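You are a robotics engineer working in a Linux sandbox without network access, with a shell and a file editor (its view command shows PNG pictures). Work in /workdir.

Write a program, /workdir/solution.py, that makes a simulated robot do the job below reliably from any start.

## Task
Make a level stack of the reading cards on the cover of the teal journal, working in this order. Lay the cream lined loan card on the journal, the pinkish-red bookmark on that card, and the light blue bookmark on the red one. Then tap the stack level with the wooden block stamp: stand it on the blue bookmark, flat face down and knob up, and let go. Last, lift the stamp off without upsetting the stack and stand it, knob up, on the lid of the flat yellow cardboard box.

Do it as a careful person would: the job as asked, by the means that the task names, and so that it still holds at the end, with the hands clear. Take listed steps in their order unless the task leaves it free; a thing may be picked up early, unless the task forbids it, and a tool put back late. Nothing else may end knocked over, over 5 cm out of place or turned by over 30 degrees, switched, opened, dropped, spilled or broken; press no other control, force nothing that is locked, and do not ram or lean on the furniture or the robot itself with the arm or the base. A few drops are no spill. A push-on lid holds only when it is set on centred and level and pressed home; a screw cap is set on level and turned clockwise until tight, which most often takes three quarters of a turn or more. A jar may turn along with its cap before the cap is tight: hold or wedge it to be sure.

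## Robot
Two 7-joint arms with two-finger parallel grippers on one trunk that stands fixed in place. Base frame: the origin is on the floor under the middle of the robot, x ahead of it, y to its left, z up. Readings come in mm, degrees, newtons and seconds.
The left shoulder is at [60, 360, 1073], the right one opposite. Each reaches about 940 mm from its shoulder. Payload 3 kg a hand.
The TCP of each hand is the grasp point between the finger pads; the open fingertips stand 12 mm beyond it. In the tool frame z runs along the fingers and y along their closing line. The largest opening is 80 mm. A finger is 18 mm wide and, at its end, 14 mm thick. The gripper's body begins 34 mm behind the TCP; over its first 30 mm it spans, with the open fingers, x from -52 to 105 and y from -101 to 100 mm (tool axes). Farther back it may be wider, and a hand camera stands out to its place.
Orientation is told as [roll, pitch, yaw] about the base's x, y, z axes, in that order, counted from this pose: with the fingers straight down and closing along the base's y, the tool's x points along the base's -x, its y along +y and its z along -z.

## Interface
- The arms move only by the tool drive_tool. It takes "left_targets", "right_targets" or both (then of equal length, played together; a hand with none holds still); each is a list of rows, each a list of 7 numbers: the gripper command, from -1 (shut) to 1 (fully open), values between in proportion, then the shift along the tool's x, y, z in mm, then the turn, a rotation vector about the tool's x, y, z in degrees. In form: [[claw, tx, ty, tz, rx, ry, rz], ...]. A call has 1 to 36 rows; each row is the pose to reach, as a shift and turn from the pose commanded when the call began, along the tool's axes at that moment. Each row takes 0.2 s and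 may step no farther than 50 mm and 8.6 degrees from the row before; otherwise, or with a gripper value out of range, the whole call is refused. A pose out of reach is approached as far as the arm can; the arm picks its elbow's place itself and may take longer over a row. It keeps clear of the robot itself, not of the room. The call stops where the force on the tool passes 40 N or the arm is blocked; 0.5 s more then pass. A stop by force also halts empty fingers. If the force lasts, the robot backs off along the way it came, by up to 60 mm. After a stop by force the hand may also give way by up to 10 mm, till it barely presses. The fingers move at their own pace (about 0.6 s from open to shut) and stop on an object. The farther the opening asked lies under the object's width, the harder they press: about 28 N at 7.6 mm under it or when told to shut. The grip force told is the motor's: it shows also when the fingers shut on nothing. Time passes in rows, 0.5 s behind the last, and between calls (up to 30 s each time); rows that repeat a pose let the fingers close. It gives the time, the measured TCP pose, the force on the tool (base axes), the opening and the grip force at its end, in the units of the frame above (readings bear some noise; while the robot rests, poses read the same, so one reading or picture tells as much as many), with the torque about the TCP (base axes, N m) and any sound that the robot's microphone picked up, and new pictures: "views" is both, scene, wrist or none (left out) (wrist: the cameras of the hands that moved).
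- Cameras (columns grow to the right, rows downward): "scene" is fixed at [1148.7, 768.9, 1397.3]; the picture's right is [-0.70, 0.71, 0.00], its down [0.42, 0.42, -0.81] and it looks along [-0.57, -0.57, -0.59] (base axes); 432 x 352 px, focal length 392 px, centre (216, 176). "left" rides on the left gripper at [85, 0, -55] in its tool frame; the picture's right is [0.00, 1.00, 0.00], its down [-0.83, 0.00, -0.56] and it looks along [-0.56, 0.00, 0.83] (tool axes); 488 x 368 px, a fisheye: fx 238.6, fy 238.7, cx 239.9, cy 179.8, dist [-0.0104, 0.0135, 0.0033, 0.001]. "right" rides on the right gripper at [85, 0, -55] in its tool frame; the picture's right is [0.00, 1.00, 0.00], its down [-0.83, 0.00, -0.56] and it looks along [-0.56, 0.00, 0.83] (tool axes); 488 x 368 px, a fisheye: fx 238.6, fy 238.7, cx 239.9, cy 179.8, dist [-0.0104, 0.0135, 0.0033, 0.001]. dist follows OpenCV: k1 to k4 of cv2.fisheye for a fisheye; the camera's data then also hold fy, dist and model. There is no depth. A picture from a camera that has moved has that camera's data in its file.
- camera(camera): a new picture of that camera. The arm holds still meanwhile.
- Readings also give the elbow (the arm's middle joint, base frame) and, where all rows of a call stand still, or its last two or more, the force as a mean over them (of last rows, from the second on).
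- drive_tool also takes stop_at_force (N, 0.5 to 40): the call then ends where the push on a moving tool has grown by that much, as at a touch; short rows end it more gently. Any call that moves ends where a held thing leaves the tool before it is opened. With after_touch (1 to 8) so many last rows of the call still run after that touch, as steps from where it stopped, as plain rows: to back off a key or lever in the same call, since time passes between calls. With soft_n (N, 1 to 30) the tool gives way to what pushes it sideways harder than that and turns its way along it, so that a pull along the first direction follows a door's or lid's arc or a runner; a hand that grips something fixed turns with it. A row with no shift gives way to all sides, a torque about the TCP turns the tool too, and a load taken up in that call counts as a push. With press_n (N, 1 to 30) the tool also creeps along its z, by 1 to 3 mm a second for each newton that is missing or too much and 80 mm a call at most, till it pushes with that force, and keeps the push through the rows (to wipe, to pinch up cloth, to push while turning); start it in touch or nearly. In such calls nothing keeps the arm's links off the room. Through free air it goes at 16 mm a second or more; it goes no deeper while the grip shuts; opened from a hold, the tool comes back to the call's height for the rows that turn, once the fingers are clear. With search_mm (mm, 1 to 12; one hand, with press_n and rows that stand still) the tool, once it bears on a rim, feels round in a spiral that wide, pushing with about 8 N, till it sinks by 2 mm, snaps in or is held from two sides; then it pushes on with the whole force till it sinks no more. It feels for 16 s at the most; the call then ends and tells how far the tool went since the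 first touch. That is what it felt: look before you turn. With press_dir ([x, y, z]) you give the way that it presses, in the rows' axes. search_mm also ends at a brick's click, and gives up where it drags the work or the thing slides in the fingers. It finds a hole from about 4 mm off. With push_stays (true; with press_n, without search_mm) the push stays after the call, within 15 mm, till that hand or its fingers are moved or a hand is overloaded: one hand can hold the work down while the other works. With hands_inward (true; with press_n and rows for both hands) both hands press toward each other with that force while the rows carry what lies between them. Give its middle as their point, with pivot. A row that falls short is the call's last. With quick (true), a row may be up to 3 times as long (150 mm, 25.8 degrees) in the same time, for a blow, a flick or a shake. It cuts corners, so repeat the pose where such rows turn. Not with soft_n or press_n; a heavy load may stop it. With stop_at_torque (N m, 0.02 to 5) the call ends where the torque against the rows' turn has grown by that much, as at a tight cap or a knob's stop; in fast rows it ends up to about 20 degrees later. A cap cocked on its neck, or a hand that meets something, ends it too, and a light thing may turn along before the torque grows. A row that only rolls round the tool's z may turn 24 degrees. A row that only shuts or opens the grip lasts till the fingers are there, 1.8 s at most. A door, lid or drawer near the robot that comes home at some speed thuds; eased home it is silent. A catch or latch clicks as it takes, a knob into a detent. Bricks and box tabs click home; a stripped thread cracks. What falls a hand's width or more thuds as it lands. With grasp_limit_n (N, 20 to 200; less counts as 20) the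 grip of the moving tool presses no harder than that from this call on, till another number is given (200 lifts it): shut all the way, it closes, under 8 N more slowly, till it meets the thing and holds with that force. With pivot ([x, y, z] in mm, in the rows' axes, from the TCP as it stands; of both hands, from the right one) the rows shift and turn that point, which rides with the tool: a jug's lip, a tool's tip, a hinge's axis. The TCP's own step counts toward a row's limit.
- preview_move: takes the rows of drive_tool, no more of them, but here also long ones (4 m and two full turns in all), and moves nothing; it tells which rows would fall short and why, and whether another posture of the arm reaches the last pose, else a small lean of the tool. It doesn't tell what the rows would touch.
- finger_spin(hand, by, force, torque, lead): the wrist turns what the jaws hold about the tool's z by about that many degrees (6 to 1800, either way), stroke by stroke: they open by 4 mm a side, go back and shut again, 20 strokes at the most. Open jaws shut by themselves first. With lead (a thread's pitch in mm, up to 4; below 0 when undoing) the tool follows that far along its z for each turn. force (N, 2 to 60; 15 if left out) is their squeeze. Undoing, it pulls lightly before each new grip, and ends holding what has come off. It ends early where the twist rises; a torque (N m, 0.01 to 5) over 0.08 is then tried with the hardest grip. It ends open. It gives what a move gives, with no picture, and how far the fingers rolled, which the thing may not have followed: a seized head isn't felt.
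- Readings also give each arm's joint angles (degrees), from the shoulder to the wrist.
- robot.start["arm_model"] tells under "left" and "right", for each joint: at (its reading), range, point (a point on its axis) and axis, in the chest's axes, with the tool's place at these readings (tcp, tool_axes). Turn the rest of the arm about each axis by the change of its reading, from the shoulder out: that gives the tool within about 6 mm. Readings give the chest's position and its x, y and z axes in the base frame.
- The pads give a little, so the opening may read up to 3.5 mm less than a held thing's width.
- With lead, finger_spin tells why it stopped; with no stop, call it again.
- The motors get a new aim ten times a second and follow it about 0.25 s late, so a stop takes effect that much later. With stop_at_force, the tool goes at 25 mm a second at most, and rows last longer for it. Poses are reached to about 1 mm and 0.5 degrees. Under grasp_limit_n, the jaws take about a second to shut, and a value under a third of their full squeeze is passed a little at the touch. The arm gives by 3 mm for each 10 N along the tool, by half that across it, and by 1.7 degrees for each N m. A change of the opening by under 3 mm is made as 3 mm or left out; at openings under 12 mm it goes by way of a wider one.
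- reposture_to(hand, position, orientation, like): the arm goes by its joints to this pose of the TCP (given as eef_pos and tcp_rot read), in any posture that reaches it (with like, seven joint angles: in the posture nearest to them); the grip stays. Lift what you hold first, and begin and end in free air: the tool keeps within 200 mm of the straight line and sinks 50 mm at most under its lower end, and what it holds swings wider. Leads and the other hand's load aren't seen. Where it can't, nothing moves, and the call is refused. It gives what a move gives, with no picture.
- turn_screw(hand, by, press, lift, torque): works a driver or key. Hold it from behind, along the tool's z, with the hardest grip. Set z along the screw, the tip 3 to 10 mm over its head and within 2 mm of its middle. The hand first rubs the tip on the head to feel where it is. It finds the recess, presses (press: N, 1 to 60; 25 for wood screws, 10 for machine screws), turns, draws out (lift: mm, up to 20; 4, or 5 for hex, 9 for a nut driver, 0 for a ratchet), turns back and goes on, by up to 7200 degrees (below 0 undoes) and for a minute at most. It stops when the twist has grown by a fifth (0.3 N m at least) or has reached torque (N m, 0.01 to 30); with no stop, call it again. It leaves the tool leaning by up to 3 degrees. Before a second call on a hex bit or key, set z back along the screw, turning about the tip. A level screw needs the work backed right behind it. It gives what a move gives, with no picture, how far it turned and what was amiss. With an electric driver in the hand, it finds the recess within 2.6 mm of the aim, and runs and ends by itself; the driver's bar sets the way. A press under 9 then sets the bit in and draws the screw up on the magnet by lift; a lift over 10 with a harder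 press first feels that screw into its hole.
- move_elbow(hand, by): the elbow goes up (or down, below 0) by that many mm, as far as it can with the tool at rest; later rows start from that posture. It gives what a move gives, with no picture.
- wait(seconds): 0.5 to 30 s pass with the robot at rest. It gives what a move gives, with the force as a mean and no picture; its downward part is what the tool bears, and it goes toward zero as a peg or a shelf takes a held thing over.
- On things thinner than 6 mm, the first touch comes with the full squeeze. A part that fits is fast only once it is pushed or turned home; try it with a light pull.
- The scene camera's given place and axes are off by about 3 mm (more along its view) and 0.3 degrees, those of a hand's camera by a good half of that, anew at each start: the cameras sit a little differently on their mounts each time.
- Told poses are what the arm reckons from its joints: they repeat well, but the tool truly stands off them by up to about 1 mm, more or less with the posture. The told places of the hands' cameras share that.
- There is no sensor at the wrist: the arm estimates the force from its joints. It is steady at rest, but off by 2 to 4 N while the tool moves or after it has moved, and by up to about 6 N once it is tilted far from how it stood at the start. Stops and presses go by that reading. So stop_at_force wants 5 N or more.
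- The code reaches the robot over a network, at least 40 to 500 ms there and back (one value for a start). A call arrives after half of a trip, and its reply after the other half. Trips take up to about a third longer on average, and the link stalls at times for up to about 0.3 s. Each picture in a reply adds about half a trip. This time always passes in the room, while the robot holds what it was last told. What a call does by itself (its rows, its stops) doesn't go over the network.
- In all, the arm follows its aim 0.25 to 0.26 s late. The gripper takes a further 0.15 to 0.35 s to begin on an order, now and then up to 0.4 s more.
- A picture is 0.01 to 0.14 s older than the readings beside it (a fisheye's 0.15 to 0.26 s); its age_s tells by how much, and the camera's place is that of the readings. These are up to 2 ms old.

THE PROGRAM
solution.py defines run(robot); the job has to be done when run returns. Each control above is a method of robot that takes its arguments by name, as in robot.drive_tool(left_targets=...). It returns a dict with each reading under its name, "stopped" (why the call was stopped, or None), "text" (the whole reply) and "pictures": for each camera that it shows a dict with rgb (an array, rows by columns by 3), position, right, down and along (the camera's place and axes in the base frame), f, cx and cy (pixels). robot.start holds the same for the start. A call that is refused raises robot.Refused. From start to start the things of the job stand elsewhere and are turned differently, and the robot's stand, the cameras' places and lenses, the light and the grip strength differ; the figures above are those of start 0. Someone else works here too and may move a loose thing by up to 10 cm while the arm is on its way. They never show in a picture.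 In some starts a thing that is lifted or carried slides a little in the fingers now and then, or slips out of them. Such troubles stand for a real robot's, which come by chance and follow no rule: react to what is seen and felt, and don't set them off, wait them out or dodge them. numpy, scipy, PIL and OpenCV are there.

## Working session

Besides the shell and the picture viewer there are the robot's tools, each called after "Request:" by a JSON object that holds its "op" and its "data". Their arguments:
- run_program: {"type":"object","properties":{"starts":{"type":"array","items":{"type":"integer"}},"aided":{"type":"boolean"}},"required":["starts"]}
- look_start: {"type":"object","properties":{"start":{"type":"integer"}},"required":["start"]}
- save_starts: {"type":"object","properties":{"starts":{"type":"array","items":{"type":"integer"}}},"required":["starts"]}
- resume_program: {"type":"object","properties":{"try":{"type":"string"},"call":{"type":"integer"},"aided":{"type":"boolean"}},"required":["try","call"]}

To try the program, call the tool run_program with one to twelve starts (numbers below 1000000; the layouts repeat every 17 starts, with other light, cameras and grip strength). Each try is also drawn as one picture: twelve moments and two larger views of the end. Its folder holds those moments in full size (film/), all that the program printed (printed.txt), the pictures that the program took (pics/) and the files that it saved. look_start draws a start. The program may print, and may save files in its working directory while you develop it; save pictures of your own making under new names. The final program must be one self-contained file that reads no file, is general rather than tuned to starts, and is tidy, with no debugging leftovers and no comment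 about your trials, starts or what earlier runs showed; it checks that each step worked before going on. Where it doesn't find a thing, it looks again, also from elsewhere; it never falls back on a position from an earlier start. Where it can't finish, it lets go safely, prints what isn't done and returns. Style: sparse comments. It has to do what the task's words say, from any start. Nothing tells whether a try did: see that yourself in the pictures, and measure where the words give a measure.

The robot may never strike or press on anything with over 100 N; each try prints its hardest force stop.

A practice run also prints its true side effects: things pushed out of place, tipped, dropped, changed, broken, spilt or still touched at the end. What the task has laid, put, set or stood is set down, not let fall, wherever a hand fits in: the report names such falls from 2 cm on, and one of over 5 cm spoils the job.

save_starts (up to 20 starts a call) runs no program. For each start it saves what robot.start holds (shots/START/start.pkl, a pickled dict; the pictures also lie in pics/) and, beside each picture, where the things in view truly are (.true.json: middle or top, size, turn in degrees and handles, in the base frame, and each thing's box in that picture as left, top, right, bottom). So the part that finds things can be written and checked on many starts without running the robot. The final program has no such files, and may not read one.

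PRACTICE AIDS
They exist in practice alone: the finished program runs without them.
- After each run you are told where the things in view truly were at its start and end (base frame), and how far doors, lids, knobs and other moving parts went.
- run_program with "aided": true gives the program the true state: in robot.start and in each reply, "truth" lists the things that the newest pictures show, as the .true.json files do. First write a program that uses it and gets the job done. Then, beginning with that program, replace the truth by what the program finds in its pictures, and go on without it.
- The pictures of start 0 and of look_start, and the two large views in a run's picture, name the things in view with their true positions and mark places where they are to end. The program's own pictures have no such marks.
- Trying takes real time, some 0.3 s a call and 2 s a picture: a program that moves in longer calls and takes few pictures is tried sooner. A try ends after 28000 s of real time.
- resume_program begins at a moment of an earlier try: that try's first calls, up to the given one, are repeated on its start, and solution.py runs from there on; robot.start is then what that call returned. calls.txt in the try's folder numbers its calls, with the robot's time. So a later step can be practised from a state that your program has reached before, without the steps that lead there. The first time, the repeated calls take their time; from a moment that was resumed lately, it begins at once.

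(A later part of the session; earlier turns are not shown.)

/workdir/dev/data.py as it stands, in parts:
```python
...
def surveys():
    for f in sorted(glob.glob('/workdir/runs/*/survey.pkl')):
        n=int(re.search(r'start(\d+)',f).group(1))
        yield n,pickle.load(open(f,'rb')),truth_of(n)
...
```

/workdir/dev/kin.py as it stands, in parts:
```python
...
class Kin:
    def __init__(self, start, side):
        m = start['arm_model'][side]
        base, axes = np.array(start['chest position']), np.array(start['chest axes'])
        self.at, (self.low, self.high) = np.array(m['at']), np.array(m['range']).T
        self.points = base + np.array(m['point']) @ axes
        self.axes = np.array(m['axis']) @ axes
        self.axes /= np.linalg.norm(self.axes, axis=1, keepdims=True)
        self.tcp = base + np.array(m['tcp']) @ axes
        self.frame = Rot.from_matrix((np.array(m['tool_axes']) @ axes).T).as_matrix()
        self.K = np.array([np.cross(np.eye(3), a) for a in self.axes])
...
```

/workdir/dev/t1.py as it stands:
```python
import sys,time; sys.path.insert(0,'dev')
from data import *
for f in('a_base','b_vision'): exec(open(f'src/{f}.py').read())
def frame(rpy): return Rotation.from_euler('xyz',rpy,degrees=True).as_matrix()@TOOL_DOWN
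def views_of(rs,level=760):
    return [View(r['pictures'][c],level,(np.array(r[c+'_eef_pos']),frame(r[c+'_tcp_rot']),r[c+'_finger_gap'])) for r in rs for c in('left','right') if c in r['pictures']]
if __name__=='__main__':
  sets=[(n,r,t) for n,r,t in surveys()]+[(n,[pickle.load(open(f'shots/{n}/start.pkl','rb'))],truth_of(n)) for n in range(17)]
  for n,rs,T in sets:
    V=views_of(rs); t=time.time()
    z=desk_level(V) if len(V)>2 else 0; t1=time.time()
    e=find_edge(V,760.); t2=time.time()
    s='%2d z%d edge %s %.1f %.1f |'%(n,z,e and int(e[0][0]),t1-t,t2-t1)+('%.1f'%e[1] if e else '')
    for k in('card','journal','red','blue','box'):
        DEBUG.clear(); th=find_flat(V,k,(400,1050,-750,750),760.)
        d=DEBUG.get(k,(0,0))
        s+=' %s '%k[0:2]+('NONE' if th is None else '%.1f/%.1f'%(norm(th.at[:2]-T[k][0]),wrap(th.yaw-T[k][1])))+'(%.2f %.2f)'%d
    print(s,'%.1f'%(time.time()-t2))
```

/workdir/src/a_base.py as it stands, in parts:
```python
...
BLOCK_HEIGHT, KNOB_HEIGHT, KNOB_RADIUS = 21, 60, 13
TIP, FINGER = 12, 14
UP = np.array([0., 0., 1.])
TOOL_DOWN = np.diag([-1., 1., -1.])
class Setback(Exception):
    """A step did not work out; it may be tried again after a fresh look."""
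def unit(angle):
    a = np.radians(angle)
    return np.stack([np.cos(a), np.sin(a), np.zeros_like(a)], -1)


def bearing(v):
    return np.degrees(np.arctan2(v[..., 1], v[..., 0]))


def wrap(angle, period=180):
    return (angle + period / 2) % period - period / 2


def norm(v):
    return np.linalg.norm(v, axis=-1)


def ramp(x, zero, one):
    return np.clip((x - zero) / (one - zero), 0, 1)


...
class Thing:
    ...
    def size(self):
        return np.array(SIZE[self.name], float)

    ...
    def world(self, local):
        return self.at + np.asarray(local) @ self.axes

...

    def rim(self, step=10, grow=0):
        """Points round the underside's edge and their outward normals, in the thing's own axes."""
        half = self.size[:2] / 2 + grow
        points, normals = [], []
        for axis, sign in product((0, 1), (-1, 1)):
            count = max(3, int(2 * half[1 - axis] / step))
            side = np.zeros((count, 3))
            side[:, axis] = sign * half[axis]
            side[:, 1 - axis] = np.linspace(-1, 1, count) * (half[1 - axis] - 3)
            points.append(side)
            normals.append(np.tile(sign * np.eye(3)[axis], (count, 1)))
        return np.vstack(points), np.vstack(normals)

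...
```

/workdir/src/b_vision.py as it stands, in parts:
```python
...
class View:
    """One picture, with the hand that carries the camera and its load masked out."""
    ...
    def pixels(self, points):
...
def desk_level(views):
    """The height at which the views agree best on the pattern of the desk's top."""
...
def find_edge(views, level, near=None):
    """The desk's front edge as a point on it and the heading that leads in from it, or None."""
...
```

View /workdir/dev/o.png

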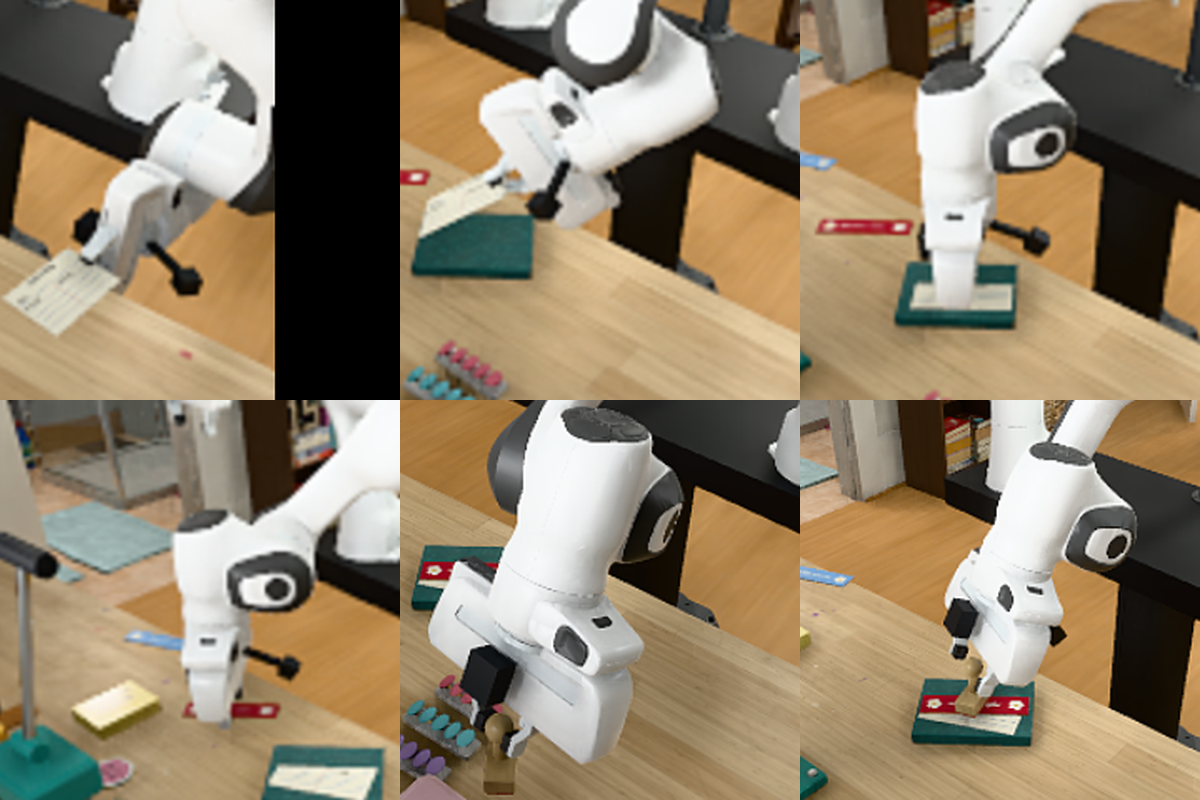

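```bash
cd /workdir && cat > src/c_arm.py <<'E'


# ---------------------------------------------------------------- moving

def frames(poses):
    """Tool axes of poses (x, y, z, yaw, pitch, roll): turned by yaw from straight down, then with the
    fingers swung forward by pitch and to the left by roll."""
    yaw, pitch, roll = np.reshape(poses, (-1, 6)).T[3:]
    spin = Rotation.from_rotvec(np.outer(yaw, UP), degrees=True)
    swing = Rotation.from_rotvec(np.column_stack([roll, -pitch, 0 * yaw]), degrees=True)
    return ((spin * swing).as_matrix() @ TOOL_DOWN).reshape(*np.shape(poses)[:-1], 3, 3)


def tool_points(poses, points):
    return poses[..., None, :3] + points @ np.swapaxes(frames(poses), -1, -2)


def shifted(poses, by):
    return poses + np.asarray(by) @ np.eye(3, 6)


def raised(poses, by):
    return shifted(poses, by * UP)


def backed(poses, by):
    return shifted(poses, -by * frames(poses)[..., 2])


def filled(keys, count):
    """Paths through key poses (..., key, 6), with `count` poses on each leg."""
    keys = np.asarray(keys)
    legs = np.linspace(keys[..., :-1, :], keys[..., 1:, :], count, endpoint=False, axis=-2)
    return np.concatenate([legs.reshape(*keys.shape[:-2], -1, 6), keys[..., -1:, :]], -2)


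def penalty(room, enough, scale=BAD):
    """Zero with enough room, `scale` with none."""
    return scale * np.maximum(1 - room / enough, 0) ** 2


class Arm:
    def __init__(self, robot, side):
        self.robot, self.side = robot, side
        self.mirror = 1 if side == 'left' else -1
        model = robot.start['arm_model'][side]
        chest, axes = np.array(robot.start['chest position']), np.array(robot.start['chest axes'])
        self.zero, (self.low, self.high) = np.array(model['at']), np.array(model['range']).T
        self.pivots, self.tcp = chest + np.array(model['point']) @ axes, chest + np.array(model['tcp']) @ axes
        self.axes = np.array(model['axis']) @ axes
        self.axes /= norm(self.axes)[:, None]
        self.tool = Rotation.from_matrix((np.array(model['tool_axes']) @ axes).T).as_matrix()
        self.shoulder = self.pivots[0]
        self.home = np.array([400, 450 * self.mirror, 1050, 0, 0, 0.])
        self.opening, self.held, self.load = WIDE, None, np.zeros((0, 3))
        self.read(robot.start, 0)

    def read(self, reply, near_yaw):
        self.joints = np.array(reply[f'{self.side}_joint angles'], float)
        self.gap = reply[f'{self.side}_finger_gap']
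        turn = Rotation.from_euler('xyz', reply[f'{self.side}_tcp_rot'], degrees=True)
        yaw = 2 * np.degrees(np.arctan2(*turn.as_quat()[2:]))
        roll, pitch, _ = (Rotation.from_rotvec(-yaw * UP, degrees=True) * turn).as_rotvec(degrees=True)
        self.pose = np.array([*reply[f'{self.side}_eef_pos'], near_yaw + wrap(yaw - near_yaw, 360), -pitch, roll])

    def forward(self, joints):
        angles = np.radians(joints - self.zero)[..., None, None]
        cross = np.cross(np.eye(3), self.axes[:, None])
        turns = np.eye(3) + np.sin(angles) * cross + (1 - np.cos(angles)) * (cross @ cross)
        turn, shift, pivots, axes = np.tile(np.eye(3), (len(joints), 1, 1)), 0, [], []
        for i in range(7):
            pivots.append(turn @ self.pivots[i] + shift)
            axes.append(turn @ self.axes[i])
            turn = turn @ turns[:, i]
            shift = pivots[-1] - turn @ self.pivots[i]
        return turn @ self.tcp + shift, turn @ self.tool, np.stack(pivots, 1), np.stack(axes, 1)

    def solve(self, poses, joints, rounds):
        """Joint angles for the poses by least motion from the given ones, the miss, and the joints' places."""
        wanted = frames(poses)
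        joints = np.broadcast_to(joints, (len(poses), 7))
        for left in range(rounds, -1, -1):
            tcp, frame, pivots, axes = self.forward(joints)
            error = np.hstack([(poses[:, :3] - tcp) / 300,
                               Rotation.from_matrix(wanted @ np.swapaxes(frame, 1, 2)).as_rotvec()])
            miss = 300 * norm(error)
            if not left or miss.max() < .3:
                return joints, miss, pivots
            effect = np.concatenate([np.cross(axes, tcp[:, None] - pivots) / 300, axes], 2)
            damped = np.swapaxes(effect, 1, 2) @ effect + 4e-4 * np.eye(6)
            step = np.degrees(effect @ np.linalg.solve(damped, error[..., None]))[..., 0]
            joints = np.clip(joints + step / np.maximum(1, abs(step).max(1, keepdims=True) / 20), self.low, self.high)

    def trace(self, paths, joints):
        """Follow paths (path, step, 6): the joint angles, how awkward they are, and the joints' places."""
        steps = []
        for poses in np.swapaxes(paths, 0, 1):
            steps.append(self.solve(poses, joints, 5 if steps else 25))
            joints = steps[-1][0]
        joints, miss, pivots = (np.stack(part, 1) for part in zip(*steps))
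        strain = (penalty(np.minimum(joints - self.low, self.high - joints).min(-1), 20)
                  + penalty(joints[..., 3] - 27, 35, 6) + penalty(abs(joints[..., 5]), 14, 4)
                  + 2 * BAD * ramp(miss, 1, 4) + miss / 5)
        return joints, strain, pivots

    def usual_joints(self, poses):
        heading = bearing(poses[..., :3] - self.shoulder)
        joints = np.zeros((*heading.shape, 7)) + (0, 25, 0, 110, 0, 45, 0)
        joints[..., 0], joints[..., 6] = -self.mirror * heading, self.mirror * (poses[..., 3] - heading)
        return joints

    def unwound(self, poses):
        """The poses with their yaw brought into the wrist's range."""
        middle = bearing(poses[..., :3] - self.shoulder) + self.mirror * (self.low[6] + self.high[6]) / 2
        poses = np.array(poses)
        poses[..., 3] = middle + wrap(poses[..., 3] - middle, 360)
        return poses

    def drive(self, *keys, step=30., turn=6., rest=0, **options):
        """Move through the key poses. False if the robot stopped on the way."""
        poses = [self.pose]
        for key in keys:
            change = key - poses[-1]
            count = int(max(norm(change[:3]) / step, norm(change[3:]) / turn)) + 1
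            poses += list(np.linspace(poses[-1], key, count + 1)[1:])
        poses = np.array(poses[1:] + poses[-1:] * rest)
        for part in np.array_split(poses, -(-len(poses) // 22)):
            frame = frames(self.pose)
            rows = np.column_stack([np.full(len(part), 2 * self.opening / WIDE - 1),
                                    (part[:, :3] - self.pose[:3]) @ frame,
                                    Rotation.from_matrix(frame.T @ frames(part)).as_rotvec(degrees=True)])
            if 'press_n' in options:
                options['press_dir'] = (-UP @ frame).tolist()
            yaw = (self.pose[3] + part[-1, 3]) / 2
            reply = self.robot.drive_tool(**{f'{self.side}_targets': rows.tolist()}, **options)
            self.read(reply, yaw)
            trace(f'{self.side} drive {len(part)} {options} -> {self.pose.round(1)} gap {self.gap} '
                  f'F {reply[self.side + "_ft_force"]} q {self.joints.round()} {(reply["stopped"] or "")[:90]}')
            if self.held and self.gap < HELD_GAP[self.held][0]:
                name, self.held, self.load = self.held, None, np.zeros((0, 3))
                raise Setback(f'the {name} slipped from the fingers')
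            if reply['stopped']:
                return False
            if norm(self.pose[:3] - part[-1, :3]) > 10 or norm(self.pose[3:] - part[-1, 3:]) > 6:
                raise Setback(f'the {self.side} arm fell short')
        return True

    def move(self, *keys, **options):
        if not self.drive(*keys, **options):
            raise Setback(f'the {self.side} arm met something')

    def creep(self, *keys, step=5., force=6, near=0.):
        """Move gently. A stop counts as a touch when it comes this near the end, or twice in one place."""
        for key in keys:
            while True:
                before = self.pose
                if self.drive(key, step=step, turn=3, stop_at_force=force):
                    break
                if norm(self.pose[:3] - key[:3]) < near or norm(self.pose - before) < 1.5:
                    return False
        return True

    def touch(self, pose, slack=6):
        """Go down until the tool bears on something. Gives the height of that over the pose, or None."""
        if (self.creep(raised(pose, slack))
                and self.creep(raised(pose, -slack), step=1.5, force=5, near=slack + 1.5)):
            return None
        return self.pose[2] - pose[2]

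    def open(self, opening):
        if opening > self.opening:
            self.held, self.load = None, np.zeros((0, 3))
        if opening != self.opening:
            self.opening = opening
            self.drive(self.pose, rest=4)

    def take(self, thing):
        """Shut the fingers on the thing, which has to be between them."""
        self.open(0)
        least, most = HELD_GAP[thing.name]
        if not least <= self.gap <= most:
            raise Setback(f'the fingers missed the {thing.name}')
        self.held = thing.name
        height = BLOCK_HEIGHT if thing.name == 'stamp' else thing.size[2]
        rim = thing.world(thing.rim(18)[0])
        self.load = (np.vstack([rim, rim + height * UP]) - self.pose[:3]) @ frames(self.pose)

    def reposture(self, pose, joints):
        turn = Rotation.from_matrix(frames(pose) @ TOOL_DOWN).as_euler('xyz', degrees=True)
        reply = self.robot.reposture_to(hand=self.side, position=pose[:3].tolist(), orientation=turn.tolist(),
                                        like=np.clip(joints, self.low, self.high).tolist())
        self.read(reply, pose[3])
        trace(f'{self.side} reposture -> {self.pose.round(1)} q {self.joints.round()} like {joints.round()} '
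              f'{reply["stopped"]}')
        if reply['stopped']:
            raise Setback(f'the {self.side} arm met something')

    def picture(self):
        return self.robot.camera(camera=self.side)['pictures'][self.side]

    def view(self, picture, level, with_load=True):
        load = tool_points(self.pose, self.load) if self.held and with_load else None
        return View(picture, level, (self.pose[:3], frames(self.pose), self.gap), load)
E
python3 - <<'E'
import re
p='/workdir/src/a_base.py'
s=open(p).read()
s=s.replace("TIP, FINGER = 12, 14\n","HELD_GAP = {'card': (.3, 3), 'red': (31, 39), 'blue': (31, 39), 'stamp': (17, 29)}\nTIP, FINGER, WIDE = 12, 14, 80\nBAD = 10  # the cost at which a move counts as impossible\n")
s=s.replace('''    def rim(self, step=10, grow=0):''','''    def place(self, poses):
        """Tool poses given in the thing's own axes, in the base frame."""
        poses = np.asarray(poses, float)
        return np.concatenate([self.world(poses[..., :3]), poses[..., 3:] + (self.yaw, 0, 0)], -1)

    def rim(self, step):''')
s=s.replace("half = self.size[:2] / 2 + grow","half = self.size[:2] / 2")
open(p,'w').write(s)
E
python3 - <<'E'
exec(open('/workdir/dev/t1.py').read().replace("'dev'","'/workdir/dev'").replace("src/","/workdir/src/").split("if __name__")[0])
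for n,rs,T in surveys():
    V=views_of(rs); e=find_edge(V,760.); e2=find_edge(V,760.,e)
    x=lambda e,y: e[0][0]-(y-e[0][1])*np.tan(np.radians(e[1]))
    print(n,e[1],e2[1],[round(x(e,y),1) for y in (0,300,500)],[round(x(e2,y),1) for y in (0,300,500)], desk_level(V))
E
```

```text
17 5.5 5.5 [np.float64(559.5), np.float64(530.6), np.float64(511.4)] [np.float64(563.0), np.float64(534.1), np.float64(514.9)] 760.0
18 -4.0 -3.5 [np.float64(514.4), np.float64(535.4), np.float64(549.4)] [np.float64(514.9), np.float64(533.3), np.float64(545.5)] 761.0Traceback (most recent call last):
  File "<stdin>", line 5, in <module>
TypeError: 'NoneType' object is not subscriptable
```

```bash
cd /workdir && cat > dev/t6.py <<'E'
exec(open('dev/t1.py').read().split("if __name__")[0])
from PIL import Image
rows=[]
for n,rs,T in surveys():
    V=views_of(rs); e=find_edge(V,760.)
    tiles=[]
    for v in (V[0],V[2],V[4]):
        a,b=np.meshgrid(np.arange(-30,30,.6),np.arange(250,520,.7),indexing='ij')
        P=e[0]+a[...,None]*unit(e[1])+b[...,None]*unit(e[1]+90)
        im=cv2.remap(np.asarray(v.picture['rgb']),v.pixels(P).astype(np.float32),None,cv2.INTER_CUBIC)
        im[50,::8]=(255,0,0); im[-2:]=0; im[:,-2:]=0
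        tiles.append(im)
    rows.append(np.hstack(tiles))
Image.fromarray(np.vstack(rows)).save('dev/o.png')
E
python3 dev/t6.py
```

```text
(no output)
```

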